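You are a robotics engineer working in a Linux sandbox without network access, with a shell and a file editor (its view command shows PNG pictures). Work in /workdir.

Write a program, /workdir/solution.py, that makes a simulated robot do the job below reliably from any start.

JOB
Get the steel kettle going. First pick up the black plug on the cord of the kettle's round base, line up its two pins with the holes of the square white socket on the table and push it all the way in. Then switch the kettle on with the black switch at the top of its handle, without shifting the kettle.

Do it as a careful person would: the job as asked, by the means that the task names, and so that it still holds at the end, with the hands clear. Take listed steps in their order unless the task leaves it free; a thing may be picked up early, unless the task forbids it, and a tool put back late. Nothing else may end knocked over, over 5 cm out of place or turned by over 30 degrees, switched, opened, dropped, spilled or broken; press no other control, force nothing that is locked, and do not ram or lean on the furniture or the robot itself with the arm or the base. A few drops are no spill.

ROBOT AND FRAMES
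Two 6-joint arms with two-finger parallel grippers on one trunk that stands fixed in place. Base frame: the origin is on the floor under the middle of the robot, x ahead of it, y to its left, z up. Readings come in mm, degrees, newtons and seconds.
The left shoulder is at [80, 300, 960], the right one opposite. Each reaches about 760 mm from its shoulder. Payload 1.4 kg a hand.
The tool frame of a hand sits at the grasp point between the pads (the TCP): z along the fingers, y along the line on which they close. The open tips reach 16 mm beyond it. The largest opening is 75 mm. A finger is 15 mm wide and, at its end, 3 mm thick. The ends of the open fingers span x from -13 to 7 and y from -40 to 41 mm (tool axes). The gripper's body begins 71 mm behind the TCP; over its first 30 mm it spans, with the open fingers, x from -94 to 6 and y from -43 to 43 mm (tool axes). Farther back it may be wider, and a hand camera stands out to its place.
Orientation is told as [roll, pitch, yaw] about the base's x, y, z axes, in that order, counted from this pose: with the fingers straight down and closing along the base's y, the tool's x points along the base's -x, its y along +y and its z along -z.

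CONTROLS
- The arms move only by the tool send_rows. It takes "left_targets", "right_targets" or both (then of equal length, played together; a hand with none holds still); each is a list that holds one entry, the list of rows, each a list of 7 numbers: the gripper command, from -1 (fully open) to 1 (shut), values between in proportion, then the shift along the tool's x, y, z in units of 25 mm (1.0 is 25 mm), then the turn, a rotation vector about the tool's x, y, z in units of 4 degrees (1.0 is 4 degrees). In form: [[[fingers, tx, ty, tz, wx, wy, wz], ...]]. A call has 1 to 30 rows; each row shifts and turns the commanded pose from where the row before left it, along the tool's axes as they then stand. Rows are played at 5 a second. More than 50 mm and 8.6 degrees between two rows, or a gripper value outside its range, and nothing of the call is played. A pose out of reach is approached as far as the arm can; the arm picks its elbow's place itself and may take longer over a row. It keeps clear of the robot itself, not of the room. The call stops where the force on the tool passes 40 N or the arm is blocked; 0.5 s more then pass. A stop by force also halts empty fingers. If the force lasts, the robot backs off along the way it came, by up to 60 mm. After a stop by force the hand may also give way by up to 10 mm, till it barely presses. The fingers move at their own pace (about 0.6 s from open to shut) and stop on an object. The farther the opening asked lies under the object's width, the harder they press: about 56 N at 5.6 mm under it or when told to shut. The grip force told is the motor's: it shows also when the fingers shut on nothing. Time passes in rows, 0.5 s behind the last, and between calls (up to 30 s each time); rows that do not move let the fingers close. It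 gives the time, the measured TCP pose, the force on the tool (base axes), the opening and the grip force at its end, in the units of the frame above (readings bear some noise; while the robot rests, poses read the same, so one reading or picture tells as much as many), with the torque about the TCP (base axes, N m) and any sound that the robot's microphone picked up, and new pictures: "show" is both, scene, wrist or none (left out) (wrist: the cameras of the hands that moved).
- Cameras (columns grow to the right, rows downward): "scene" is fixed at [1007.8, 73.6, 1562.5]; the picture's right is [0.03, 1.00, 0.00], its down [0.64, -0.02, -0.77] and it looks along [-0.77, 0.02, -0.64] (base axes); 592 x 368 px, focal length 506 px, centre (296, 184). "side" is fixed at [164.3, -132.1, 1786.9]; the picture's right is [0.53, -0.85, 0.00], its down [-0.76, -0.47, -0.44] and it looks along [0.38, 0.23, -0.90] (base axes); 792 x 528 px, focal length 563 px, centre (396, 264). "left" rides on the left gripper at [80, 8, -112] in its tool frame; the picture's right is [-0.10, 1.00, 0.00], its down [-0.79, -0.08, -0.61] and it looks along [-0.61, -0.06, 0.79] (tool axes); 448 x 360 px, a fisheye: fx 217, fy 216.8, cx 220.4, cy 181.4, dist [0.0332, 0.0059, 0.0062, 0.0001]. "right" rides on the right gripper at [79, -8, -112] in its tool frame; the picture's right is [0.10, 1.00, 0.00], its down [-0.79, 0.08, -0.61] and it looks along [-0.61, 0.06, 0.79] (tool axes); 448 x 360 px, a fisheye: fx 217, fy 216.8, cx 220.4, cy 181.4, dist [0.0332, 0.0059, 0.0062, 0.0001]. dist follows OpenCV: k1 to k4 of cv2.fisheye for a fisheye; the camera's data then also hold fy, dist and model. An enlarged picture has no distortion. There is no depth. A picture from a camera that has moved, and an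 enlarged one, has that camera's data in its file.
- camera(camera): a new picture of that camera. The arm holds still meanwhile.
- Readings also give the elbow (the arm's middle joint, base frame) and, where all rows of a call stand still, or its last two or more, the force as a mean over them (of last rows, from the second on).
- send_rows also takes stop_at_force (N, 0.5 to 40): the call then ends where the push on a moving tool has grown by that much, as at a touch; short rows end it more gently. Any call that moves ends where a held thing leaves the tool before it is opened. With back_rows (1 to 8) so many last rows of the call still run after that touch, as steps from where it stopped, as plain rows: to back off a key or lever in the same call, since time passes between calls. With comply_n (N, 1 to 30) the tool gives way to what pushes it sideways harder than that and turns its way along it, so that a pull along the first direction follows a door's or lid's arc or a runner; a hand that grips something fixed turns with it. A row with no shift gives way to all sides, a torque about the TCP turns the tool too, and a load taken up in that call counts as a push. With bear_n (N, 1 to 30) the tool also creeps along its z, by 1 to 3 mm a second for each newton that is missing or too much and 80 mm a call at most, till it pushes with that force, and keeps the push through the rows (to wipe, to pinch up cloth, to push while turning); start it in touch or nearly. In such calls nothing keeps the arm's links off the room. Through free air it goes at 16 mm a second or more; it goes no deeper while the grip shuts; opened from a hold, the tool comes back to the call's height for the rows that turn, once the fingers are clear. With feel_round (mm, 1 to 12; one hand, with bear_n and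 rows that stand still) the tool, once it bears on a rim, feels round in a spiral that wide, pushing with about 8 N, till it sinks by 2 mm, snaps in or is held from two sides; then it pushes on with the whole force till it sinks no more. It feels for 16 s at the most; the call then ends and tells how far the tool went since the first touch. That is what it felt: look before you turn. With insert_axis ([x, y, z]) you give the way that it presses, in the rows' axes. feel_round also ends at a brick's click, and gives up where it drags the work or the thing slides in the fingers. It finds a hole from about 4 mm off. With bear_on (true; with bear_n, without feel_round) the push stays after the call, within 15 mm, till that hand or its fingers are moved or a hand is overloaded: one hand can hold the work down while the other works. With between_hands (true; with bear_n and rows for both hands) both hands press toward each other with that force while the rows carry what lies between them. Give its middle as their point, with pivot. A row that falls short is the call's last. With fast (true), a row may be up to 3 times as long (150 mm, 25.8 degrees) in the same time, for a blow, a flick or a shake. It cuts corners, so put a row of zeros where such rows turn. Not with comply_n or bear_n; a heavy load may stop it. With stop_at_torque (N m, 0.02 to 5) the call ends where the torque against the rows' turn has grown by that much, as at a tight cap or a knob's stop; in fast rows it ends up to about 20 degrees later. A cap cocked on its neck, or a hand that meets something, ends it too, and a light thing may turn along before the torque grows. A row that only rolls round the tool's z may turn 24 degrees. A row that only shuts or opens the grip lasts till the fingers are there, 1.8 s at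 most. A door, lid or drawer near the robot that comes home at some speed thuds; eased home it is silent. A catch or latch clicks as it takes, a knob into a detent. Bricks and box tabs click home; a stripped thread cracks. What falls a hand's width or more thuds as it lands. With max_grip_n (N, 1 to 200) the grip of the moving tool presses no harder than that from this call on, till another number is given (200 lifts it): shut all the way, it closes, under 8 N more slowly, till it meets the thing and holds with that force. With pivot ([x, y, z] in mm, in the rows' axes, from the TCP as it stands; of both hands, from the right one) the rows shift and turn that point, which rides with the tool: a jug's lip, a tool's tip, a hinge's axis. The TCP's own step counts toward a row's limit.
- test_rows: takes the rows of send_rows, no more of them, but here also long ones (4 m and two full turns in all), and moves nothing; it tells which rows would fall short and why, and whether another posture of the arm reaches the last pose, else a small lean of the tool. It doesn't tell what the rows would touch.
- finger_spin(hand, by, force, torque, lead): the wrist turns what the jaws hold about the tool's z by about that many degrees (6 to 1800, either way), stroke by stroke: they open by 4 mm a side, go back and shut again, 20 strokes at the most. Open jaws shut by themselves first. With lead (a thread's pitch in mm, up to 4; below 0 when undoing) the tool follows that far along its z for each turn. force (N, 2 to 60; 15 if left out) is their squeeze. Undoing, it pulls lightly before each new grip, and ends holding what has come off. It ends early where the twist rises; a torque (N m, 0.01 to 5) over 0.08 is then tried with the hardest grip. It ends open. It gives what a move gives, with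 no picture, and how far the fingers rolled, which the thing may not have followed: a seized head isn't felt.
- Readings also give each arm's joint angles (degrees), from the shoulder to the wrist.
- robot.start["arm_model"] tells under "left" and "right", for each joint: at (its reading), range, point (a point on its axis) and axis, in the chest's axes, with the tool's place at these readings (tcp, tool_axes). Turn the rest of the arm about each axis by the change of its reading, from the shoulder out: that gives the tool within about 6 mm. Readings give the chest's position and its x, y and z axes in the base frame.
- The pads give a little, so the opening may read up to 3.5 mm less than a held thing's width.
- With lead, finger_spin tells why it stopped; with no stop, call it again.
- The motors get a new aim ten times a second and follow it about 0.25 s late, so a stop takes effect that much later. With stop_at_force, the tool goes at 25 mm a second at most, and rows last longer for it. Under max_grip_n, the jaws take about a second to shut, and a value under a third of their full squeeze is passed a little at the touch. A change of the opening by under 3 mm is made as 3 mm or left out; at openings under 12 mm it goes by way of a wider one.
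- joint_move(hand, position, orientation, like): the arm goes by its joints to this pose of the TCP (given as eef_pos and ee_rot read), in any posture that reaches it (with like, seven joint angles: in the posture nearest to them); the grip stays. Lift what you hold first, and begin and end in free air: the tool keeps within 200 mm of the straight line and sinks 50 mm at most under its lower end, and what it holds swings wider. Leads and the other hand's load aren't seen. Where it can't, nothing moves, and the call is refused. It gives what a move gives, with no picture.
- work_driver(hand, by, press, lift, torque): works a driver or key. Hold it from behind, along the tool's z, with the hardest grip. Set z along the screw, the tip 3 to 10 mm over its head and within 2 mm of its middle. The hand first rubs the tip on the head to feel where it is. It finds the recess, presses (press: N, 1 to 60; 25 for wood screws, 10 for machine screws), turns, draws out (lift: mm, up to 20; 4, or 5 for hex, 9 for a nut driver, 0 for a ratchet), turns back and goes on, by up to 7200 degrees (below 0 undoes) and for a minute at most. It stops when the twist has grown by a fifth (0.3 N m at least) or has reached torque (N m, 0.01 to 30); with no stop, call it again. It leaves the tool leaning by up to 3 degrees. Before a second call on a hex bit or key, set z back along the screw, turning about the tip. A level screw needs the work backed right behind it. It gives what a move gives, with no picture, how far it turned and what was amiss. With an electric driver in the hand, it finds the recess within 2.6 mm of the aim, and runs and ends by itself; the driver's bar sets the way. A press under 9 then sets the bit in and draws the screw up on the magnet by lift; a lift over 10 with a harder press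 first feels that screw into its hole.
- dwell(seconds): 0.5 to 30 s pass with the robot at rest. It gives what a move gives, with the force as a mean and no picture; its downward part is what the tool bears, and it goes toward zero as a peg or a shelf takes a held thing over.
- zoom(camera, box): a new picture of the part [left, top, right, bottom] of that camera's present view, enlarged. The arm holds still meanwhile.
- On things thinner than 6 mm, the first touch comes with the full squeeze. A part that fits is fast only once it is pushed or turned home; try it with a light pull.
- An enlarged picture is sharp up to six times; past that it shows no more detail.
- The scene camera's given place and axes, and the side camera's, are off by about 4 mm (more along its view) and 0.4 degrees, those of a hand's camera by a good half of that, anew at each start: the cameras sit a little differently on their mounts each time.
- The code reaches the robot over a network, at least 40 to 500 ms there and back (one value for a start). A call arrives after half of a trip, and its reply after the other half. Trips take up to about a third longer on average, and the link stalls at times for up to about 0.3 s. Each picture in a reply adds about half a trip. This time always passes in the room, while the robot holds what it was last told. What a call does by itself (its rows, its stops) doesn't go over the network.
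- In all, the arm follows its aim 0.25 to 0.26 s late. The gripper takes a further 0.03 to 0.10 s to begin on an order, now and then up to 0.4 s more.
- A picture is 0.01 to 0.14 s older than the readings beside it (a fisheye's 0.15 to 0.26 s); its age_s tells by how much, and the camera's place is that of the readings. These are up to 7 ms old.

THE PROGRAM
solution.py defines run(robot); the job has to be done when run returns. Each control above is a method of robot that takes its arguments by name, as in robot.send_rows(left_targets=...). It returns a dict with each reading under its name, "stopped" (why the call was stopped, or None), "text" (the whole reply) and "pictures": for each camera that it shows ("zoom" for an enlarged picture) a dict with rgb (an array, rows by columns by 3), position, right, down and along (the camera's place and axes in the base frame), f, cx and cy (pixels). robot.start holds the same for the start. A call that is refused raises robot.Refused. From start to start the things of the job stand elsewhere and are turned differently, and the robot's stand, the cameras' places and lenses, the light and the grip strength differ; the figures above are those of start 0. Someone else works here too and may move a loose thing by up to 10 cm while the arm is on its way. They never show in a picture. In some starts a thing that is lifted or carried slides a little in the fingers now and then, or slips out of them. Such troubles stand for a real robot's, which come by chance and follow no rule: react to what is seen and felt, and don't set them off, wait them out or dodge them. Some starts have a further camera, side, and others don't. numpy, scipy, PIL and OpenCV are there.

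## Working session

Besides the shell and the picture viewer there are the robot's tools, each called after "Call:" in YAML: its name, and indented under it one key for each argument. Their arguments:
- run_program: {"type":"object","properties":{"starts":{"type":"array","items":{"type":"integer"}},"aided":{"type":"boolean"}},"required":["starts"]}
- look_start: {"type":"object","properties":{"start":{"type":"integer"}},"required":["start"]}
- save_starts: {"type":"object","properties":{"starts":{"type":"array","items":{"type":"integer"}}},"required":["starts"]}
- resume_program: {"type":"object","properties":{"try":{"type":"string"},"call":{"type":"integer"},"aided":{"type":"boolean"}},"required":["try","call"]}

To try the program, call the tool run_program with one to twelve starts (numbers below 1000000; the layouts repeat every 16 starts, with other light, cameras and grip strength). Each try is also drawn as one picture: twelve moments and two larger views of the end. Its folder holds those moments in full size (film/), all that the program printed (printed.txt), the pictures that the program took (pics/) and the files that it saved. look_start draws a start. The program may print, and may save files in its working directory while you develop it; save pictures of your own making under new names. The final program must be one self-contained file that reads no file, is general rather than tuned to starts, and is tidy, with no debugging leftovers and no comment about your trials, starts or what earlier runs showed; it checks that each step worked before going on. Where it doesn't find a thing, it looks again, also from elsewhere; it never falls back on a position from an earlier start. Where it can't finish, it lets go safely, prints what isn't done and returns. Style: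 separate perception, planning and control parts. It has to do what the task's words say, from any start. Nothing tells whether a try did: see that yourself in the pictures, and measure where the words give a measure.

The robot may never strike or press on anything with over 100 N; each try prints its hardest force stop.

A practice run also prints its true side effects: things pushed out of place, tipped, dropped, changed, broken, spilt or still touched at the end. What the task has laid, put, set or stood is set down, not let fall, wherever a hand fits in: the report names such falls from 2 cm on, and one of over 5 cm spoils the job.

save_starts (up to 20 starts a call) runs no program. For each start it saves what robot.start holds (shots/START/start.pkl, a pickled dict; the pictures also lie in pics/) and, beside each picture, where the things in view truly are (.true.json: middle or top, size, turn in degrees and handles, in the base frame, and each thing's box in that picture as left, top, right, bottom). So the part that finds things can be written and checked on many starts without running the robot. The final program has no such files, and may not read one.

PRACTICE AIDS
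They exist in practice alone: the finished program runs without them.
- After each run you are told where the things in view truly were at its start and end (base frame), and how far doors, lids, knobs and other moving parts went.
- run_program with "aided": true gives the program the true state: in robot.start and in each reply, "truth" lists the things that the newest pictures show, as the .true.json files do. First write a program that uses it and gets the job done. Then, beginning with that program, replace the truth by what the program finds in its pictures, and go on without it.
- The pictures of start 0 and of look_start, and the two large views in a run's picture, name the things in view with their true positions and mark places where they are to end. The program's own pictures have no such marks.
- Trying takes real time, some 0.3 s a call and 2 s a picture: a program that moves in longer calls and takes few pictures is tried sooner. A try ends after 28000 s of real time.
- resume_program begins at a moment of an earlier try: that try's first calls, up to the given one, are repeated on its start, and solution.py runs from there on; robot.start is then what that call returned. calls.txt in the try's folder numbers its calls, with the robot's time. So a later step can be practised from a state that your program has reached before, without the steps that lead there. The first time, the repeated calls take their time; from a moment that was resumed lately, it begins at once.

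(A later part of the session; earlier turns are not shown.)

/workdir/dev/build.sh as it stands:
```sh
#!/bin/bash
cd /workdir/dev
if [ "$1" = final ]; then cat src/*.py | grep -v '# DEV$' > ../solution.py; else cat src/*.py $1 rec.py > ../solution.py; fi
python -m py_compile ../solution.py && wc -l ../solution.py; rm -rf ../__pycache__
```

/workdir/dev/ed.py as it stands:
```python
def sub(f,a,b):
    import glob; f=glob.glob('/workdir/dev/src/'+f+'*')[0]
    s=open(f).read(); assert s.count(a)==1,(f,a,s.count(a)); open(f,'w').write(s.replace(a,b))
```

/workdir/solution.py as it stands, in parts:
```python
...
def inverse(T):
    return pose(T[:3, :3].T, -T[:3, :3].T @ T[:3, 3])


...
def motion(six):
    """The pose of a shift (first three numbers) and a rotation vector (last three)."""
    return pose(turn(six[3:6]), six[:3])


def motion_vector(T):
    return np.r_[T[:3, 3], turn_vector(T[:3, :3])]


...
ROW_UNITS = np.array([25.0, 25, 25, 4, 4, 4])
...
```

```bash
cd /workdir/dev && cat src/42_grasp.py src/60_control.py
```

```text
PAD = np.array([-1.0, 0, 9.5])  # the middle of where the pads grip, in the tool frame
SLEEVE_ROOM = 7.8  # what a finger keeps from the sleeve's axis
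TIP_ROOM = 4.5  # what the tips keep from the plug's underside, and so from the socket's face
FINGER_PLAY = 26.0  # how much wider than the plug the fingers open
BEST_LEAN = 25.0  # from here the hand camera sees both pins and holes
APPROACH = 50.0  # how far from its grasp the hand starts
CARRY_HEIGHT = STANDING + 25  # of the plug's middle over the socket
ENOUGH_ROOM, AMPLE_ROOM = 5.0, 14.0
UNWINDING = 0.47  # degrees that the cord turns the plug for each mm that it is drawn out

# Ways to grip the plug, by its sides, corners or ends: the hand's turn about the pins, and how much less safe that is.
GRIPS = {0: 0, 180: 0, 48: 20, -48: 20, 41: 24, -41: 24, 55: 26, -55: 26, 90: 30, -90: 30}

# hold is the tool's pose in the plug's frame; rest is where the plug is set down, or None if it goes into the socket.
Grasp = collections.namedtuple("Grasp", "hold rest")


def hold_pose(yaw, lean):
    """The tool in the plug's frame. Across the ends the pads move aside till they clear the cord's sleeve."""
    centred = hand_pose((0, 0, 0), 90 + yaw, lean) @ pose(position=-PAD)
    height = TIP_ROOM - PLUG_HALF[2] - np.concatenate(finger_shapes(centred, 0))[:, 2].min()
    for aside in sorted(np.arange(-30, 30.1, 0.5), key=abs):
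        hold = shifted(centred, (aside, 0, height))
        if abs(yaw) != 90 or outside_hull(FINGER, apply(inverse(hold), PLUG_SLEEVE.mean(0))[::2]) > SLEEVE_ROOM:
            break
    return hold


def held_width(hold):
    return 2 * np.abs(hold[:3, 1]) @ PLUG_HALF


def opening_for(hold):
    return min(held_width(hold) + FINGER_PLAY, WIDE_OPEN)


def withdrawn(tool, distance=APPROACH):
    """A tool pose drawn back along the middle of its tapering fingers, so that they brush nothing."""
    return tool @ pose(position=-distance * turn([0, 21, 0]) @ UP)


class GraspPlanner:
    """Chooses how to take the plug and how to carry it."""

    def __init__(self, planner):
        self.planner, self.kinematics, self.obstacles = planner, planner.kinematics, planner.obstacles
        self.holds = [(hold_pose(yaw, lean), handicap + 0.3 * abs(lean - BEST_LEAN))
                      for yaw, handicap in GRIPS.items() for lean in range(-54, 82, 3)]
        self.holds.sort(key=lambda entry: entry[1])

    def seat(self):
        """The plug's pose when it is right in, the cord toward the kettle: the other way round it would pull on it."""
        seats = [self.obstacles.socket @ pose(turn(angle * UP), PLUG_HALF[2] * UP) for angle in (0, 180)]
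        return min(seats, key=lambda seat: apply(inverse(seat), self.obstacles.kettle[:3, 3])[1])

    def through(self, tools, opening):
        """The postures along a chain of tool poses, and the room they leave to obstacles and joint limits."""
        legs = []
        for a, b in zip(tools[:1] + tools, tools):
            legs.append(straight(self.kinematics, a, b))
            if legs[-1] is None:
                return None, -np.inf
        postures = np.concatenate(legs)
        hand, fingers = self.planner.gaps(postures, opening, self.obstacles.table)
        return postures, min(hand.min(), fingers.min() + 8, 2 * min(map(self.kinematics.room, postures)) - 2)

    def room_at(self, plug, hold):
        """The room that the opened hand has in coming down to the plug."""
        return self.through([withdrawn(plug @ hold), plug @ hold], opening_for(hold))[1]

    def carry(self, plug, hold, goal):
        """The roomiest way to lift the plug and bring it over a goal: the postures and their room."""
        level = self.obstacles.socket[2, 3] + CARRY_HEIGHT
        start, end = (shifted(T, (level - T[2, 3]) * UP) for T in (plug, goal))
        shift, spin = np.split(motion_vector(inverse(start) @ end), 2)
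        spins = [spin, spin - 360 * unit(spin)] if np.linalg.norm(spin) > 130 else [spin]
        halfways = [start @ motion(np.r_[a * shift, b * s]) for s in spins for a, b in ((0.5, 0.5), (0.4, 0.15), (0.3, 0.7))]
        ways = [self.through([T @ hold for T in (plug, start, halfway, end)], held_width(hold)) for halfway in halfways]
        return max(ways, key=lambda way: min(way[1], 25))

    def forgiving(self, goal, hold):
        """Whether a goal stays within reach should the plug tip a little between the pads."""
        above = shifted(goal, (PIN_LENGTH + 10) * UP) @ hold
        return all(self.kinematics.joints(above @ pose(turn([0, angle, 0]))) is not None for angle in (-12, 12))

    def holds_for(self, plug):
        """The holds that the hand has room to take: each with its handicap and that room."""
        for hold, handicap in self.holds:
            room = self.room_at(plug, hold)
            if room > ENOUGH_ROOM:
                yield hold, handicap, room

    def best_hold(self, plug, goal, holds):
        """The safest of the holds that has room to bring the plug to a goal (None if none has), and its rating."""
        best = (None, -np.inf)
        for hold, handicap, room in holds:
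            if AMPLE_ROOM - handicap <= best[1]:
                break
            room = min(room, AMPLE_ROOM, self.room_at(goal, hold))
            if room > ENOUGH_ROOM:
                room = min(room, self.carry(plug, hold, goal)[1])
            if room > ENOUGH_ROOM:
                best = best_of([best, (hold, room - handicap - (0 if self.forgiving(goal, hold) else 5))])
        return best

    def rests(self, home):
        """Poses to set the plug down in, not far from the pose that it came to lie in, each with a handicap.

        The cord is springy: the plug stays put best if it is drawn toward the socket and turned as the cord unwinds.
        A plug on its side is rolled upright, or so far that it tips there by itself, or else only moved into the open.
        """
        things = self.obstacles
        to_socket, to_kettle, to_open = (unit((place - home[:3, 3])[:2])
                                         for place in (things.socket[:3, 3], things.kettle[:3, 3], things.open_place()))
        roll, _, yaw = Rotation.from_matrix(home[:3, :3]).as_euler("yxz", degrees=True)
        unwound = wrap(heading(to_kettle) + 90 - yaw)
        moves = [(d * to_socket, np.clip(unwound, -UNWINDING * d, UNWINDING * d), d / 30) for d in range(0, 151, 30)]
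        moves += [(d * to_open, angle, 40 + abs(angle) / 3) for d in (50, 100) for angle in (-30, 0, 30)]
        moves += [(0, np.clip(unwound, -75, 75), 60)]
        rolls = sorted({roll - np.clip(roll, -most, most) for most in (90, 75, 62, 30)})
        for (shift, angle, handicap), left in itertools.product(moves, rolls):
            R = turn((yaw + angle) * UP) @ turn([0, left, 0])
            rest = pose(R, np.r_[home[:2, 3] + shift, things.table - (np.concatenate(WHOLE_PLUG) @ R[2]).min()])
            if things.distance(apply(rest, np.concatenate(PLUG_SHELL))).min() > (10 if np.any(shift) else -5):
                yield rest, handicap + 0.02 * left ** 2

    def worth(self, rest):
        """How well the plug can be taken to the socket from a pose."""
        return max(self.best_hold(rest, self.seat(), self.holds_for(rest))[1], -100)

    def choose(self, plug, home):
        """A grasp for plugging in; failing that, one that sets the plug down in a better pose."""
        holds = list(self.holds_for(plug))
        hold, _ = self.best_hold(plug, self.seat(), holds)
        if hold is not None:
            return Grasp(hold, None)
        rated = [(None, -np.inf)]
        for rest, handicap in self.rests(home):
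            hold, rating = self.best_hold(plug, rest, holds)
            if hold is not None and np.linalg.norm(motion_vector(inverse(plug) @ rest)) > 15:
                rated.append((Grasp(hold, rest), rating + self.worth(rest) - handicap))
        return best_of(rated)[0]


SHUT_TIP = np.array([2.0, 0, FINGER_TIP])  # what touches first when the shut fingers lean forward


def switch_touch(planner):
    """The roomiest tool pose that has the shut fingers' tips on the outer half of the switch, or None."""
    kettle, rated = planner.obstacles.kettle, [(None, -np.inf)]
    for swing, lean in itertools.product(range(-60, 81, 20), range(15, 46, 5)):
        hand = hand_pose(apply(kettle, SWITCH_MARK + (5, 0, 0)), heading(kettle[:3, 0]) + swing, lean)
        touch = hand @ pose(position=-SHUT_TIP)
        postures = straight(planner.kinematics, shifted(touch, -15 * UP), shifted(touch, 40 * UP))
        if postures is not None:
            gap = planner.gaps(postures, 0, kettle[2, 3])[0].min()
            room = min(gap, 2 * min(map(planner.kinematics.room, postures)), 20)
            if room > ENOUGH_ROOM:
                rated.append((touch, room - 0.3 * abs(lean - BEST_LEAN) - 0.1 * abs(swing - 20)))
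    return best_of(rated)[0]


# ======================================================================================
# Control
# ======================================================================================

JOINT_FRICTION = np.array([0.1, 0.6, 0.2, 0.2, 0.3, 0.22])  # how far a moving joint trails its aim
JOINT_STIFFNESS = np.array([80.0, 80, 80, 10, 10, 10])  # N m per radian
MOST_SAG = np.array([3.0, 3, 3, 8, 8, 3])  # an aim makes up for no more than this
ROW_UNITS = np.array([25.0, 25, 25, 4, 4, 4])


class Failure(Exception):
    """A step of the job could not be done."""


@contextlib.contextmanager
def attempt(step):
    """Report a failure of a step and go on."""
    try:
        yield
    except Failure as failure:
        print(f"{step} broke off: {failure}.")


def persist(step, *arguments):
    """Do a step, and once more if it fails."""
    with attempt("A first try"):
        return step(*arguments)
    return step(*arguments)


class Arm:
    """One arm. Its joints hang on springs: aim is the posture, as read, that the motors are told to hold."""

    def __init__(self, robot, side):
        self.robot, self.side = robot, side
        self.kinematics = Kinematics(robot.start, side)
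        self.sounds = ""  # all that the microphone has picked up
        self.read(robot.start)
        self.aim = self.joints.copy()
        self.sag = np.zeros(6)  # how far steady loads keep the joints from their aims
        self.way = np.zeros(6)  # the way each joint last moved, from -1 to 1
        self.grip = -1.0
        self.lens = View(robot.start["pictures"][side])
        self.read_mount = inverse(self.kinematics.tool(self.joints)) @ self.lens.pose
        self.calibration = Calibration(self.kinematics, self.read_mount)

    def call(self, control, **arguments):
        try:
            reply = getattr(self.robot, control)(**arguments)
        except self.robot.Refused as refusal:
            raise Failure(f"{control} was refused: {refusal}") from None
        self.sounds += str(reply.get("heard") or "")
        return reply

    def read(self, reply):
        R = Rotation.from_euler("xyz", reply[self.side + "_ee_rot"], degrees=True).as_matrix()
        solved = self.kinematics.joints(pose(R @ FINGERS_DOWN, reply[self.side + "_eef_pos"]), -np.inf)
        coarse = np.delete(reply[self.side + "_joint angles"], 2)
        self.joints = coarse if solved is None or np.abs(solved - coarse).max() > 1 else solved
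        self.opening = reply[self.side + "_opening"]
        self.force = np.array(reply[self.side + "_force"])  # DEV

    @property
    def posture(self):
        """The true joint angles, as far as they are known."""
        return self.calibration.true_joints(self.joints)

    @property
    def tool(self):
        return self.kinematics.tool(self.posture)

    @property
    def shut(self):
        return self.grip == 1

    # ---- Moving

    def play(self, aims):
        """Send a row for each aim, and more where a step is long. A stop by the robot is a Failure."""
        chain = [self.aim]
        for aim in map(self.kinematics.within_limits, aims):
            step = motion_vector(inverse(self.kinematics.tool(chain[-1])) @ self.kinematics.tool(aim))
            count = int(max(np.linalg.norm(step[:3]) / 35, np.linalg.norm(step[3:]) / 6.5)) + 1
            chain += list(np.linspace(chain[-1], aim, count + 1)[1:])
        for first in range(0, len(chain) - 1, 30):
            part = np.array(chain[first:first + 31])
            tools = self.kinematics.tool(part)
            rows = [[self.grip, *(motion_vector(inverse(a) @ b) / ROW_UNITS).tolist()] for a, b in zip(tools, tools[1:])]
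            reply = self.call("send_rows", **{self.side + "_targets": [rows]})
            self.read(reply)
            self.aim = part[-1]
            if reply["stopped"] or "out of reach" in reply["text"]:
                self.aim, self.sag, self.way = self.joints.copy(), np.zeros(6), np.zeros(6)
                raise Failure(reply["stopped"] or "a pose was out of reach")

    def follow(self, postures, speed=120, learn=1.0):
        """Go through true postures at about speed mm/s, aiming past them by the sag and the friction.

        learn is the share of the remaining miss that is then put down to sag.
        """
        corners = self.calibration.read_joints(np.array([self.posture, *postures]))
        dense = np.concatenate([np.linspace(a, b, 25) for a, b in zip(corners, corners[1:])])
        tools = self.kinematics.tool(dense)
        turns = Rotation.from_matrix(tools[:, :3, :3])
        steps = np.maximum(np.linalg.norm(np.diff(tools[:, :3, 3], axis=0), axis=1),
                           5 * np.degrees((turns[:-1].inv() * turns[1:]).magnitude()))
        run = np.r_[0, np.cumsum(steps + 1e-9)]
        count = int(np.ceil(run[-1] / (speed / 5))) + 2
        pace = np.minimum(1, np.minimum(np.arange(count) + 1, count - np.arange(count)) / 3)
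        marks = np.r_[0, np.cumsum(pace)] / pace.sum() * run[-1]
        rows = np.array([np.interp(marks, run, joint) for joint in dense.T]).T
        aims = []
        for before, joints in zip(rows, rows[1:]):
            self.way = np.clip(self.way + (joints - before) / 0.12, -1, 1)
            aims.append(joints + self.sag + self.way * JOINT_FRICTION)
        self.play(aims)
        self.sag = np.clip(self.sag + learn * (rows[-1] - self.joints), -MOST_SAG, MOST_SAG)

    def move(self, T, speed=50, learn=1.0):
        """Go straight to a tool pose."""
        postures = straight(self.kinematics, self.tool, T)
        if postures is None:
            raise Failure("a straight move is out of reach")
        self.follow(postures, speed, learn)

    def settle(self, T, tolerance=1.0, tries=5):
        """Close in on a nearby tool pose; returns the distance that is left."""
        for _ in range(tries):
            off = motion_vector(inverse(self.tool) @ T)
            if np.linalg.norm(off[:3]) < tolerance and np.linalg.norm(off[3:]) < tolerance:
                break
            self.move(T, 30, learn=0.5)
        return np.linalg.norm(T[:3, 3] - self.tool[:3, 3])

    def press(self, force, point, tools):
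        """Push with a force at a point, by aiming past each of some tool poses in turn."""
        aims = []
        for posture in (self.kinematics.joints(T, -np.inf) for T in tools):
            if posture is not None:
                torques = self.kinematics.jacobian(posture, point)[:3].T @ force / 1000
                slack = self.calibration.read_joints(posture) + self.sag + self.way * JOINT_FRICTION
                aims.append(slack + np.degrees(torques / JOINT_STIFFNESS))
        if not aims:
            raise Failure("a push is out of reach")
        self.play([*np.linspace(self.aim, aims[0], 6)[1:], *aims[1:]])

    def relax(self):
        """Stop pushing. The arm springs back meanwhile, so this takes a few goes."""
        self.way = np.zeros(6)
        for _ in range(3):
            with attempt("Easing off"):
                self.press(np.zeros(3), self.tool[:3, 3], [self.tool])

    def set_opening(self, opening):
        self.grip = 1 - 2 * opening / WIDE_OPEN
        self.play([self.aim] * 3)

    # ---- Looking

    def place(self, view):
        """Give a hand camera's view its calibrated pose."""
        solved = self.kinematics.joints(view.pose @ inverse(self.read_mount), -np.inf)
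        view.joints = self.joints if solved is None else solved
        view.pose = self.calibration.camera(view.joints)
        return view

    def picture(self):
        return self.place(View(self.call("camera", camera=self.side)["pictures"][self.side]))

    def close_up(self, point, radius):
        """An enlarged view of a ball round a point."""
        camera = self.calibration.camera(self.joints)
        middle = np.clip(self.lens.project(point, camera), 0, self.lens.size)
        half = max(self.lens.focal[0] * np.arctan2(radius, np.linalg.norm(point - camera[:3, 3])), 12)
        box = [int(v) for v in np.r_[np.maximum(middle - half, 0), np.minimum(middle + half + 1, self.lens.size)]]
        return self.place(View(self.call("zoom", camera=self.side, box=box)["pictures"]["zoom"]))
```

```bash
cd /workdir/dev && cat src/70_scout.py src/74_switch.py
```

```text
# ======================================================================================
# The job
# ======================================================================================

LOOKOUT_HEIGHT = 1030.0  # of the TCP while the table is still unknown
LOOKOUT_FLOOR = 965.0
WORK_HEIGHT = 760.0  # only a first guess; the holes' spacing gives the socket's real height
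CORD_REACH = 520.0  # how far from the kettle the plug is looked for

# Stances of the camera: distance, swing, lean and sideways lean.
FAR_STANCES = [(440, 0, 30), (470, 0, 40), (450, 25, 30), (450, -25, 30), (460, 0, 30, 20), (460, 0, 30, -20)]
NEAR_STANCES = [(220, 0, 30), (220, 0, 45), (220, 40, 35), (220, -40, 35), (220, 0, 35, 25), (220, 0, 35, -25)]
KETTLE_STANCES = [(260, 0, 28), (260, -35, 33), (260, 35, 33), (300, 15, 40), (300, -15, 40), (260, 0, 48)]
SEARCH_STANCES = [(330, 0, 10), (330, 0, 20), (330, 40, 15), (400, 0, 20), (400, 40, 20), (400, 0, 30)]


class Scout:
    """Carries the hand camera about to find and measure the socket, the kettle and the plug."""

    def __init__(self, arm, planner):
        self.arm, self.planner, self.things = arm, planner, planner.obstacles
        self.foot = arm.kinematics.points[0] * (1, 1, 0)

    def go(self, posture):
        """Move to a posture by a clear path; False if there is none."""
        path = None if posture is None else self.planner.path(self.arm.posture, posture, self.arm.opening)
        if path is not None:
            self.arm.follow(path[1:], 150)
        elif posture is not None: print('no path', posture)  # DEV
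        return path is not None

    def rise(self):
        """Lift the hand from its starting pose, leaning it as it nears the top of its reach."""
        start = self.arm.tool
        self.arm.move(shifted(start, 22 * UP), 40)
        self.arm.move(hand_pose(start[:3, 3] + 70 * UP, 0, 12), 60)
        self.arm.move(hand_pose(np.r_[start[:2, 3], LOOKOUT_HEIGHT - 10], 0, 25), 100)

    def back_off(self):
        """Draw the hand up from what it touched; at the edge of its reach, back along the fingers as well."""
        arm = self.arm
        for up, back in ((APPROACH, 0), (30, 20), (10, 35), (25, 0), (12, 0)):
            postures = straight(arm.kinematics, arm.tool, withdrawn(arm.tool, up) @ pose(position=-back * UP))
            if postures is not None:
                with attempt("Backing off"):
                    arm.follow(postures, 40)
                    return

    def lookout(self, yaw, reach=290, lean=30):
        """Go to a pose high over the table; False if there is no way."""
        T = hand_pose(self.foot + reach * direction(yaw) + LOOKOUT_HEIGHT * UP, yaw, lean)
        return self.go(self.arm.kinematics.joints(T, JOINT_MARGIN))

    def panorama(self, height):
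        """Wide views from high up, each with the places at a height that it shows within reach."""
        self.planner.floor = LOOKOUT_FLOOR
        around = level_grid(700, 8)
        places = self.foot + height * UP + around[(around[:, 0] > 90) & (np.linalg.norm(around, axis=1) < 700)]
        for (reach, lean), yaw in itertools.product(((290, 30), (350, 24), (250, 38)), (0, -35, -65, 35, 70)):
            if self.lookout(yaw, reach, lean):
                view = self.arm.picture()
                yield view, places[view.shows(view.project(places), 8)]

    def close_ups(self, point, radius, stances):
        """Enlarged views of a point from those of the stances that the arm can take."""
        for stance in stances:
            if self.go(self.planner.viewpoint(self.arm.calibration.mount, point, *stance)):
                yield self.arm.close_up(point, radius)

    # ---- The socket

    def find_socket(self):
        TAG[0] = 'survey'  # DEV
        for wide, places in self.panorama(WORK_HEIGHT):
            for place in white_patches(wide, places):
                view = self.arm.close_up(place, 100)
                socket = measure_socket(view, pose(position=place), yaw_known=False)
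                if socket is not None:
                    self.arm.calibration.add(view, socket)
                    return
        raise Failure("the socket was not found")

    def calibrate(self, stances):
        TAG[0] = 'calib'  # DEV
        calibration = self.arm.calibration
        for view in self.close_ups(calibration.socket[:3, 3] - 10 * UP, 90, stances):
            socket = measure_socket(view, calibration.socket)
            if socket is not None:
                calibration.add(view, socket)
        self.things.socket = calibration.socket
        print('calibrated', len(calibration.sightings), self.arm.kinematics.offsets, calibration.socket[:3, 3]); EXTRA.update(offsets=self.arm.kinematics.offsets, mount=calibration.mount, S=calibration.socket)  # DEV

    # ---- The kettle

    def find_kettle(self):
        """Measure the kettle where it was last seen, or else search the table for it."""
        TAG[0] = 'kettle'  # DEV
        table = self.things.table
        last = [] if self.things.kettle is None else [np.r_[self.things.kettle[:2, 3], table]]
        spotted = (places[lid_scores(view, places).argmax()] for view, places in self.panorama(table))
        for place in itertools.chain(last, spotted):
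            kettle = self.measure_kettle(place)
            if kettle is not None:
                self.things.kettle, self.planner.floor = kettle, table + 75
                return
        raise Failure("the kettle was not found")

    def measure_kettle(self, place):
        """The pose of the kettle near a place, from its lid and the sign on its switch; None if it isn't there."""
        around = level_grid(114, 1)
        around = around[np.abs(np.linalg.norm(around, axis=1) - SWITCH_MARK[0]) < 14] + SWITCH_MARK[2] * UP
        places, lids, sightings = place + level_grid(40, 2), [], []
        for view in self.close_ups(place + KETTLE_HEIGHT * UP, 140, KETTLE_STANCES):
            scores = lid_scores(view, places)
            lid = places[scores.argmax()]
            pixel = find_mark(view, lid + around) if scores.max() > 0.12 else None
            print('   lid', round(scores.max(), 2), lid, pixel)  # DEV
            if pixel is not None:
                lids.append(lid)
                sightings.append((view, pixel))
            for three in itertools.combinations(sightings, 3):
                mark, miss = triangulate(three)
                print('   mark', mark, miss)  # DEV
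                if miss < 4:
                    rotation = turn(heading(mark - np.median(lids, axis=0)) * UP)
                    return pose(rotation, mark - rotation @ SWITCH_MARK)
        return None

    # ---- The plug

    def find_plug(self, first):
        """Search for the plug, beginning at a likely place, and measure its pose."""
        TAG[0] = 'plug'  # DEV
        for place in self.spot_plug(first):
            plug = self.measure_plug(place)
            if plug is not None:
                return plug
        raise Failure("the plug was not found")

    def spot_plug(self, first):
        """Places that look like the plug, tile by tile: on the table within the cord's reach, and on the socket."""
        socket, kettle = self.things.socket[:3, 3], self.things.kettle[:3, 3]
        first = np.r_[first[:2], self.things.table + STANDING]
        tiles = [tile for tile in first + level_grid(700, 140) if np.linalg.norm(tile - kettle) < CORD_REACH]
        tiles.sort(key=lambda tile: np.linalg.norm(tile - first) + 0.2 * np.linalg.norm(tile - socket))
        tiles.insert(2, socket + STANDING * UP)
        for tile in tiles:
            TAG[0] = 'tile'  # DEV
            for view in itertools.islice(self.close_ups(tile, 125, SEARCH_STANCES), 1):
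                poses, scores = spot_plugs(view, tile + level_grid(100, 50), 24, UPRIGHT)
                print('   tile', tile, 'T')  # DEV
                TAG[0] = 'plug'  # DEV
                yield from poses[best_apart(poses[:, :3, 3], scores, 30, 4 if tile is tiles[0] else 2), :3, 3]

    def measure_plug(self, place):
        """The pose of the plug near a place, once two views agree on it; None if none do."""
        found, scores = [], []
        for swing in (0, 45, -45, 85, -85, 20):
            stances = [(220, swing, 15), (240, swing, 25), (300, swing, 15), (380, swing, 20)]
            for view in itertools.islice(self.close_ups(place, 60, stances), 1):
                plug, score = recognise_plug(view, place)
                show('plug', view, plug, score)  # DEV
                scores.append(score)
                if score > GOOD_FIT:
                    for other, its_score in found:
                        apart = motion_vector(inverse(other) @ plug)
                        if max(score, its_score) > SURE_FIT and max(map(np.linalg.norm, np.split(apart, 2))) < 12:
                            return other @ motion(apart / 2)
                    found.append((plug, score))
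                if score == max(scores):
                    place = plug[:3, 3]
            if scores and not found and (len(scores) > 1 or scores[0] < 0.62):
                break
        return None


class Switcher:
    """Presses the kettle's switch down with the shut fingers."""

    def __init__(self, arm, scout):
        self.arm, self.scout, self.things = arm, scout, scout.things

    def switch_on(self):
        for _ in range(4):
            self.arm.set_opening(WIDE_OPEN)
            persist(self.scout.find_kettle)
            with attempt("Pressing the switch"):
                self.press()
            self.arm.relax()
            self.scout.back_off()
            self.arm.set_opening(WIDE_OPEN)
            if self.lamp_lit():
                return
        raise Failure("the kettle's lamp does not light up")

    def lamp_lit(self):
        TAG[0] = 'lamp'  # DEV
        kettle = self.things.kettle
        views = self.scout.close_ups(apply(kettle, PILOT_LAMP), 70, KETTLE_STANCES)
        return any(lamp_is_lit(view, kettle) for view in itertools.islice(views, 3))

    def approach(self):
        """Bring the shut fingers over the switch by sight, and return the tool pose that touches it."""
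        TAG[0] = 'switch'  # DEV
        arm = self.arm
        touch = switch_touch(self.scout.planner)
        if touch is None or not self.scout.go(arm.kinematics.joints(shifted(touch, 40 * UP))):
            raise Failure("there is no way to the switch")
        arm.set_opening(0)
        mark = apply(self.things.kettle, SWITCH_MARK)
        for height in (20, 12, 9):
            view = arm.close_up(mark, 50)
            pixel = find_mark(view, mark + level_grid(12, 0.5))
            if pixel is None:
                raise Failure("the switch isn't where it should be")
            ray = view.rays(pixel)
            shift = view.position + ray * (ray @ (mark - view.position)) - mark
            print('   mark shift', shift)  # DEV
            mark, touch = mark + shift, shifted(touch, shift)
            arm.settle(shifted(touch, height * UP), 2)
        return touch

    def miss(self, touch):
        return apply(self.arm.tool, SHUT_TIP) - apply(touch, SHUT_TIP)

    def land(self, touch):
        """Dab at the switch till the tips come down in the right place; returns the pose to aim at for that."""
        aimed = touch
        for _ in range(8):
            self.arm.move(shifted(aimed, -6 * UP), 15, learn=0)
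            miss = self.miss(touch) * (1, 1, 0)
            print('land', self.miss(touch).round(1))  # DEV
            if np.linalg.norm(miss) < 3:
                return aimed
            aimed = shifted(aimed, -0.7 * miss)
            self.arm.move(shifted(aimed, 10 * UP), 30, learn=0)
        raise Failure("the fingers don't come down on the switch")

    def press(self):
        """Press harder and harder till the lamp lights up or the switch has gone all the way."""
        arm, kettle = self.arm, self.things.kettle
        touch = self.approach()
        aimed = self.land(touch)
        way = -unit(UP + 0.15 * kettle[:3, 0])
        for force in (2, 3, 4, 5, 7, 9, 11, 14, 17, 20, 24, 28):
            arm.press(force * way, apply(arm.tool, SHUT_TIP), [shifted(aimed, min(self.miss(touch)[2], 0) * UP)])
            view, miss = arm.close_up(apply(touch, SHUT_TIP), 65), self.miss(touch)
            print('press', force, miss.round(1), arm.force, truth('kettle switch'))  # DEV
            if lamp_is_lit(view, kettle) or -miss[2] > SWITCH_TRAVEL + 4 + 0.5 * force:
                return
            if np.hypot(*miss[:2]) > 6 + 0.35 * force:
                raise Failure("the fingers slid off the switch")


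def run(robot):
    arm = Arm(robot, "left")
    scout = Scout(arm, Planner(arm.kinematics, Obstacles(robot.start["right_eef_pos"])))
    undone = "the plug is not in the socket and the kettle is not switched on"
    try:
        scout.rise()
        persist(scout.find_socket)
        persist(scout.calibrate, FAR_STANCES)
        persist(scout.find_kettle)
        persist(scout.calibrate, NEAR_STANCES)
        Plugger(arm, scout).plug_in()
        undone = "the plug is in, but the kettle is not switched on"
        Switcher(arm, scout).switch_on()
        print("The plug is in and the kettle's lamp is lit.")
    except Failure as failure:
        print(f"Not done: {undone} ({failure}).")
    with attempt("Moving the hand clear"):
        arm.set_opening(WIDE_OPEN)
        scout.lookout(-35)
```

```bash
cd /workdir/dev && cat src/72_plugger.py; cat rec.py; cat sm.py
```

```text
LOOSE_SPREAD = pose_spread((3, 3, 3), (5, 3, 4))  # how far a loose plug may be from its last measure
SEATED = 2.0  # a plug that seems to stand less proud than this is right in
ENTERED = 3.5  # pins that seem to reach this far under the socket's face are in the holes

# Tilts and twists of up to a degree that swell and die away again.
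WIGGLE = [np.sin(a / 4) * np.array([np.cos(a), np.sin(a), np.sin(1.5 * a)]) for a in np.linspace(0, 4 * np.pi, 21)]


class Plugger:
    """Picks the plug up and pushes it into the socket."""

    def __init__(self, arm, scout):
        self.arm, self.scout, self.things = arm, scout, scout.things
        self.grasps = GraspPlanner(scout.planner)
        self.seat = self.grasps.seat()
        self.hold = None  # the tool's pose in the plug's frame, while the plug is held
        self.home = None  # the pose that the plug was first found in, or last fell over into
        self.last = None  # where the plug last was
        self.offset = None  # the plug's pose in the frame of its seat, when last seen at the socket
        self.drift = np.eye(4)  # how far off the socket last seemed: the arm bends under load
        self.trail = []  # the postures that the held plug has been carried through
        self.full_pushes = 0

    def plug_in(self):
        plug = persist(self.locate)
        for _ in range(12):
            with attempt("Plugging in"):
                self.advance(plug)
            persist(self.let_go)
            plug = persist(self.locate)
            if self.seated():
                return
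        raise Failure("the plug did not go in")

    def locate(self):
        """The free plug's pose, in the socket or wherever else it is."""
        at_socket = self.last is not None and np.hypot(*(self.last - self.seat[:3, 3])[:2]) < 40
        plug = self.inspect() if at_socket else None
        if plug is None:
            self.offset = None
            likely = self.things.open_place() if self.home is None else (self.last + self.home[:3, 3]) / 2
            plug = self.scout.find_plug(likely)
            self.scout.find_kettle()
        if self.home is None or angle_between(plug[:3, 2], UP) > 30:
            self.home = plug
        self.last = plug[:3, 3]
        return plug

    def advance(self, plug):
        """Take the plug and get as far with it as one grasp allows."""
        EXTRA.setdefault('plans', []).append((plug, self.things.socket, self.things.kettle))  # DEV
        grasp = self.grasps.choose(plug, self.home)
        if grasp is None:
            raise Failure("the plug lies where the hand can't take it")
        print('grasp yaw', round(wrap(heading(grasp.hold[:3, 1]) - 180)), 'lean', round(np.degrees(np.arcsin(-grasp.hold[2, 0]))), 'tilt', round(angle_between(plug[:3, 2], UP)), 'cord', round(heading(-plug[:3, 1])))  # DEV
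        self.take(plug, grasp.hold)
        if grasp.rest is not None:
            self.set_down(grasp.rest)
            return
        if not self.entered():
            self.carry(self.seat)
            self.check_hold()
            self.find_holes()
        self.push_home()

    # ---- Keeping track of the plug

    @property
    def held(self):
        return self.arm.tool @ inverse(self.hold)

    def gripping(self):
        return self.hold is not None and 20 < self.arm.opening < 60

    def pins(self):
        """Where the pins' ends were last seen, counted from the mouths of the holes."""
        return apply(self.offset, PIN_TIPS.mean(0)) + PLUG_HALF[2] * UP

    def entered(self):
        return self.offset is not None and self.pins()[2] < -ENTERED and np.hypot(*self.pins()[:2]) < 5

    def seated(self):
        """Whether the plug looks right in, and has been heard to snap or won't go any further."""
        snapped = self.arm.sounds.rfind("snap") > self.arm.sounds.rfind("pop")
        return self.entered() and self.offset[2, 3] < SEATED and (snapped or self.full_pushes > 2)

    def refit(self, guess, spread, view=None, slides=(0,)):
        """Measure the plug near a guess, from which it may have slid down by about one of the slides."""
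        view = view or self.arm.close_up(guess[:3, 3], 50)
        plug, score = refit_plug(view, [shifted(guess, -slide * UP) for slide in slides], spread)
        show('refit', view, plug, score, guess)  # DEV
        if score < GOOD_FIT:
            raise Failure("the plug isn't where it should be")
        return plug

    def check_hold(self, view=None):
        """Measure how the plug now sits between the pads, where it can slide and tip but hardly twist."""
        if not self.gripping():
            raise Failure("the fingers don't have the plug")
        twist = 0.6 if self.arm.opening < 42 else 3
        spread = pose_spread((1.5, 3, 3), (5, twist, twist), np.roll(self.hold[:3, :3], -1, axis=1))
        self.hold = inverse(self.refit(self.held, spread, view, (0, 6, 12, 18))) @ self.arm.tool

    def sight(self):
        """Measure the held plug and the socket in one picture, so that the arm's errors cancel."""
        socket = self.drift @ self.things.socket
        view = self.arm.close_up(socket[:3, 3] + 10 * UP, 78)
        self.check_hold(view)
        covers = finger_shapes(self.arm.tool, self.arm.opening) + [apply(self.held, part) for part in PLUG_SHELL]
        socket = refit_socket(view, socket, covers)
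        if socket is None:
            raise Failure("the socket isn't where it should be")
        self.drift = socket @ inverse(self.things.socket)
        self.offset = inverse(self.drift @ self.seat) @ self.held
        print('   sight', self.pins().round(1), turn_vector(self.offset[:3, :3]).round(1), 'F', self.arm.force.round())  # DEV

    def inspect(self):
        """The pose of the free plug if it stands in the socket's holes, else None."""
        TAG[0] = 'free'  # DEV
        covers = [apply(self.seat, np.r_[part, part + PIN_LENGTH * UP]) for part in PLUG_SHELL]
        for view in itertools.islice(self.scout.close_ups(self.seat[:3, 3], 85, NEAR_STANCES + FAR_STANCES), 3):
            socket = refit_socket(view, self.things.socket, covers)
            if socket is not None:
                seat = socket @ inverse(self.things.socket) @ self.seat
                plug, score = fit_entered_plug(view, seat)
                self.offset = inverse(seat) @ plug
                show('refit', view, plug, score); print('inspect', round(score, 2), self.offset[:3, 3].round(1))  # DEV
                if score > GOOD_FIT and self.entered():
                    return self.seat @ self.offset
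        return None

    # ---- Taking, carrying and letting go

    def take(self, plug, hold):
        """Come down over the plug, looking again on the way, and shut the fingers on it."""
        TAG[0] = 'take'  # DEV
        arm = self.arm
        arm.set_opening(opening_for(hold))
        if not self.scout.go(arm.kinematics.joints(withdrawn(plug @ hold))):
            raise Failure("there is no way to the plug")
        arm.settle(withdrawn(plug @ hold), 4)
        for distance in (24, 0):
            plug = self.refit(plug, LOOSE_SPREAD)
            arm.move(withdrawn(plug @ hold, distance), 40, learn=0.5)
        for _ in range(3):
            plug = self.refit(plug, LOOSE_SPREAD)
            miss = apply(plug @ hold, PAD) - apply(arm.tool, PAD)
            if np.linalg.norm(miss) < 2:
                break
            arm.move(shifted(arm.tool, miss), 30, learn=0.5)
        arm.set_opening(0)
        taken = inverse(self.refit(plug, LOOSE_SPREAD)) @ arm.tool
        if abs(arm.opening - held_width(taken)) > 5:
            raise Failure("the fingers missed the plug")
        self.hold, self.drift, self.trail = taken, np.eye(4), []
        print('held', arm.opening, motion_vector(hold @ inverse(self.hold)).round(1))  # DEV

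    def way_to(self, goal):
        """The postures that carry the held plug to above a goal, or None if there is no room."""
        postures, room = self.grasps.carry(self.held, self.hold, goal)
        return postures if min(room, self.grasps.room_at(goal, self.hold)) > -2 else None

    def carry(self, goal):
        TAG[0] = 'carry'  # DEV
        postures = self.way_to(goal)
        if postures is None:
            raise Failure("there is no room to carry the plug")
        self.trail += list(postures)
        self.arm.follow(postures, 60)
        print('carried', round(heading(-goal[:3, 1])), 'lean', round(angle_between(self.hold[:3, 2], -UP)), 'pad', apply(self.hold, PAD).round(1), self.arm.opening)  # DEV

    def set_down(self, rest):
        self.carry(rest)
        with attempt("Measuring the held plug"):
            self.check_hold()
        TAG[0] = 'down'  # DEV
        self.arm.move(shifted(rest, 15 * UP) @ self.hold, 40)
        self.arm.move(shifted(rest, -2 * UP) @ self.hold, 20, learn=0)
        self.release()

    def put_back(self):
        """Set the held plug down. While there is no room for that, it goes back the way it came."""
        rests = sorted(self.grasps.rests(self.home), key=lambda entry: entry[1] - self.grasps.worth(entry[0]))
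        behind = np.argmin([Planner.effort(self.arm.posture, q) for q in self.trail] or [0])
        while True:
            rest = next((rest for rest, _ in rests if self.way_to(rest) is not None), None)
            if rest is not None:
                self.set_down(rest)
            if rest is not None or behind == 0:
                return
            behind = max(behind - 2, 0)
            self.arm.follow([self.trail[behind]], 40, learn=0.5)

    def release(self):
        """Open the fingers, first only a little, so that the cord can't fling the plug."""
        if self.hold is not None:
            self.last, self.hold = self.held[:3, 3], None
        width = self.arm.opening
        self.arm.relax()
        for opening in (width + 5, max(width + FINGER_PLAY, 60)):
            self.arm.set_opening(min(opening, WIDE_OPEN))

    def let_go(self):
        """Free the hand and draw it back. A held plug is first set down, unless it stands in the socket."""
        if self.gripping() and not self.entered():
            with attempt("Setting the plug down"):
                self.put_back()
        if self.arm.shut:
            self.release()
        self.scout.back_off()

    # ---- Plugging in

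    def find_holes(self):
        """Dab the pins on the socket, each time making up for the last miss, till they sink into the holes."""
        TAG[0] = 'peck'  # DEV
        arm, seat = self.arm, self.seat
        arm.move(shifted(seat, (PIN_LENGTH + 15) * UP) @ self.hold, 30)
        self.sight()
        touch = self.drift @ shifted(seat, PIN_LENGTH * UP) @ self.hold
        for _ in range(25):
            arm.move(shifted(touch, 7 * UP), 30, learn=0)
            arm.move(shifted(touch, -3 * UP), 20, learn=0)
            print('peck')  # DEV
            self.sight()
            if not self.entered() and self.pins()[2] < 0.5 and np.hypot(*self.pins()[:2]) < 2.2:
                arm.press(-5 * UP, self.held[:3, 3], [arm.tool])
                self.sight()
            if self.entered():
                return
            miss = np.r_[0.7 * self.pins()[:2], max(self.pins()[2], 0)]
            touch = shifted(touch, -seat[:3, :3] @ miss)
            if np.linalg.norm(turn_vector(self.offset[:3, :3])) > 2.5:
                touch = self.righted(touch)
        raise Failure("the pins don't find the holes")

    def righted(self, tool, tilt=(0, 0, 0)):
        """A tool pose turned about where the pins meet the socket's face, so as to leave the plug only that tilt."""
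        pivot = pose(position=-(self.offset[2, 3] + PLUG_HALF[2]) * UP)
        return tool @ inverse(self.hold) @ pivot @ pose(self.offset[:3, :3].T @ turn(tilt)) @ inverse(pivot) @ self.hold

    def push_home(self):
        """Push harder and harder till the plug snaps in, wiggling and easing off so that the pins don't bind."""
        TAG[0] = 'push'  # DEV
        arm = self.arm
        for force in (6, 9, 12, 16, 20, 24, 0, 24, 28, 0, 28, 33, 0):
            tilts = WIGGLE if force > 12 else WIGGLE[-1:]
            arm.press(-force * UP, self.held[:3, 3], [self.righted(arm.tool, tilt) for tilt in tilts])
            print('push', force, arm.sounds)  # DEV
            self.sight()
            if self.seated():
                return
        self.full_pushes += 1


# ---- dev recorder
import builtins, pickle, traceback, time as _time
np.set_printoptions(suppress=True,linewidth=200,precision=2)
_f=open('log.txt','w',buffering=1); REC=[]; TAG=['']
def print(*a,**k): builtins.print(f'[{len(REC)}]',*a,**k,file=_f)
def _pack(r):
    r=dict(r); r['pictures']={c:dict(p,rgb=cv2.imencode('.png',p['rgb'])[1]) for c,p in (r.get('pictures') or {}).items()}; return r
class Recorder:
    def __init__(s,robot): s._r=robot; s.start=robot.start; s.Refused=robot.Refused
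    def __getattr__(s,name):
        def call(**kw):
            who=[f.name for f in traceback.extract_stack()[-7:-1]]
            try: r=getattr(s._r,name)(**kw)
            except s.Refused as e:
                REC.append(dict(name=name,kw=kw,refused=str(e),who=who,tag=TAG[0])); print('REFUSED',name,e); raise
            REC.append(dict(name=name,kw=kw,r=_pack(r),who=who,tag=TAG[0]))
            extra=[l for l in r['text'].splitlines() if not l.startswith(('left_','right_','time_s','chest','taken')) and 'it has an f' not in l and 'joints allow' not in l]
            if r['stopped'] or extra: print('NOTE',r['stopped'],extra)
            return r
        return call
_run=run; EXTRA={}
def run(robot):
    t=_time.process_time()
    try: _run(Recorder(robot))
    except Exception: print(traceback.format_exc()); raise
    finally:
        print('cpu',_time.process_time()-t); pickle.dump(dict(start=_pack(robot.start),calls=REC,extra=EXTRA),open('rec.pkl','wb'))
def truth(name):
    for c in REC[::-1]:
        if c.get('r',{}).get('pictures'):
            for t in c['r'].get('truth') or []:
                if t['name']==name: return {k:t[k] for k in ('centre','yaw','tilt','now') if k in t}
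            return ''
def show(tag,view,T,score,guess=None):
    EXTRA.setdefault('fits',[]).append((len(REC)-1,TAG[0],inverse(view.pose)@T,score,view.pose))
    e=Rotation.from_matrix(T[:3,:3]).as_euler('xyz',degrees=True)
    print('  ',tag,round(score,2),T[:3,3],e,'' if guess is None else motion_vector(inverse(guess)@T).round(1),truth('kettle base plug') or '')
import sys,glob,re
# compact summary of logs
for d in sorted(glob.glob('/workdir/runs/'+sys.argv[1])):
    out=[]; L=open(d+'/log.txt').read().splitlines(); pecks=0; push=''; press=''; cands=[]
    for l in L:
        m=re.match(r'\[(\d+)\]\s*(.*)',l); n,t=m.groups() if m else ('',l); t=re.sub(r'\s+',' ',t).replace('[ ','[')
        if t.startswith('tile'): cands.append(t.split()[-1]); continue
        if t.startswith('plug '): cands.append('v'+t.split()[1]); continue
        if t.startswith('peck'): pecks+=1; continue
        if t.startswith('push'): push=t; continue
        if t.startswith('press'): press=' '.join(t.split()[:2]); continue
        if t.startswith('sight'): last=t; continue
        if t.startswith(('socket share','refit','lid','mark','NOTE None','NOTE stopped')): continue
        if t.startswith(('held','carried')): t=' '.join(t.split()[:2])
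        if t.startswith('calibrated'): t=' '.join(t.split()[:2]).replace('ibrated','')
        if cands: out.append('cand '+' '.join(cands[:14])+(f' ..{len(cands)}' if len(cands)>14 else '')); cands=[]
        if pecks: out.append(f'pecks {pecks}'); pecks=0
        if push: out.append(push+' '+last.split(' F')[0]); push=''
        if press: out.append(press); press=''
        t=t.replace('Plugging in broke off:','X').replace('grasp yaw','G').replace("The plug is in and the kettle's lamp is lit.",'DONE'); out.append((f'[{n}]' if t[:1].isupper() else '')+t[:110])
    print(d.split('/')[-1],'|',' | '.join(out))
```

```bash
cd /workdir/dev && cat ed.py && python - <<'E'
from ed import sub
sub('42','''        halfways = [start @ motion(np.r_[a * shift, b * s]) for s in spins for a, b in ((0.5, 0.5), (0.4, 0.15), (0.3, 0.7))]
''','''        shares = ((0.5, 0.5), (0.4, 0.15), (0.3, 0.7))
        halfways = [start @ motion(np.r_[a * shift, b * s]) for s in spins for a, b in shares]
''')
sub('60','''            rows = [[self.grip, *(motion_vector(inverse(a) @ b) / ROW_UNITS).tolist()] for a, b in zip(tools, tools[1:])]
''','''            steps = [motion_vector(inverse(a) @ b) / ROW_UNITS for a, b in zip(tools, tools[1:])]
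            rows = [[self.grip, *step.tolist()] for step in steps]
''')
E
./build.sh final && python lint.py; awk 'length>120{print FILENAME":"FNR": "$0}' ../solution.py; ./build.sh; ls ../runs | tail -3
```

```text
def sub(f,a,b):
    import glob; f=glob.glob('/workdir/dev/src/'+f+'*')[0]
    s=open(f).read(); assert s.count(a)==1,(f,a,s.count(a)); open(f,'w').write(s.replace(a,b))
1720 ../solution.py
unused []
undefined set()
1067 46 print(f"{step} broke off: {failure}.")
1715 61 print("The plug is in and the kettle's lamp is lit.")
1717 49 print(f"Not done: {undone} ({failure}).")
1793 ../solution.py
026_start318
026_start366
026_start382
```

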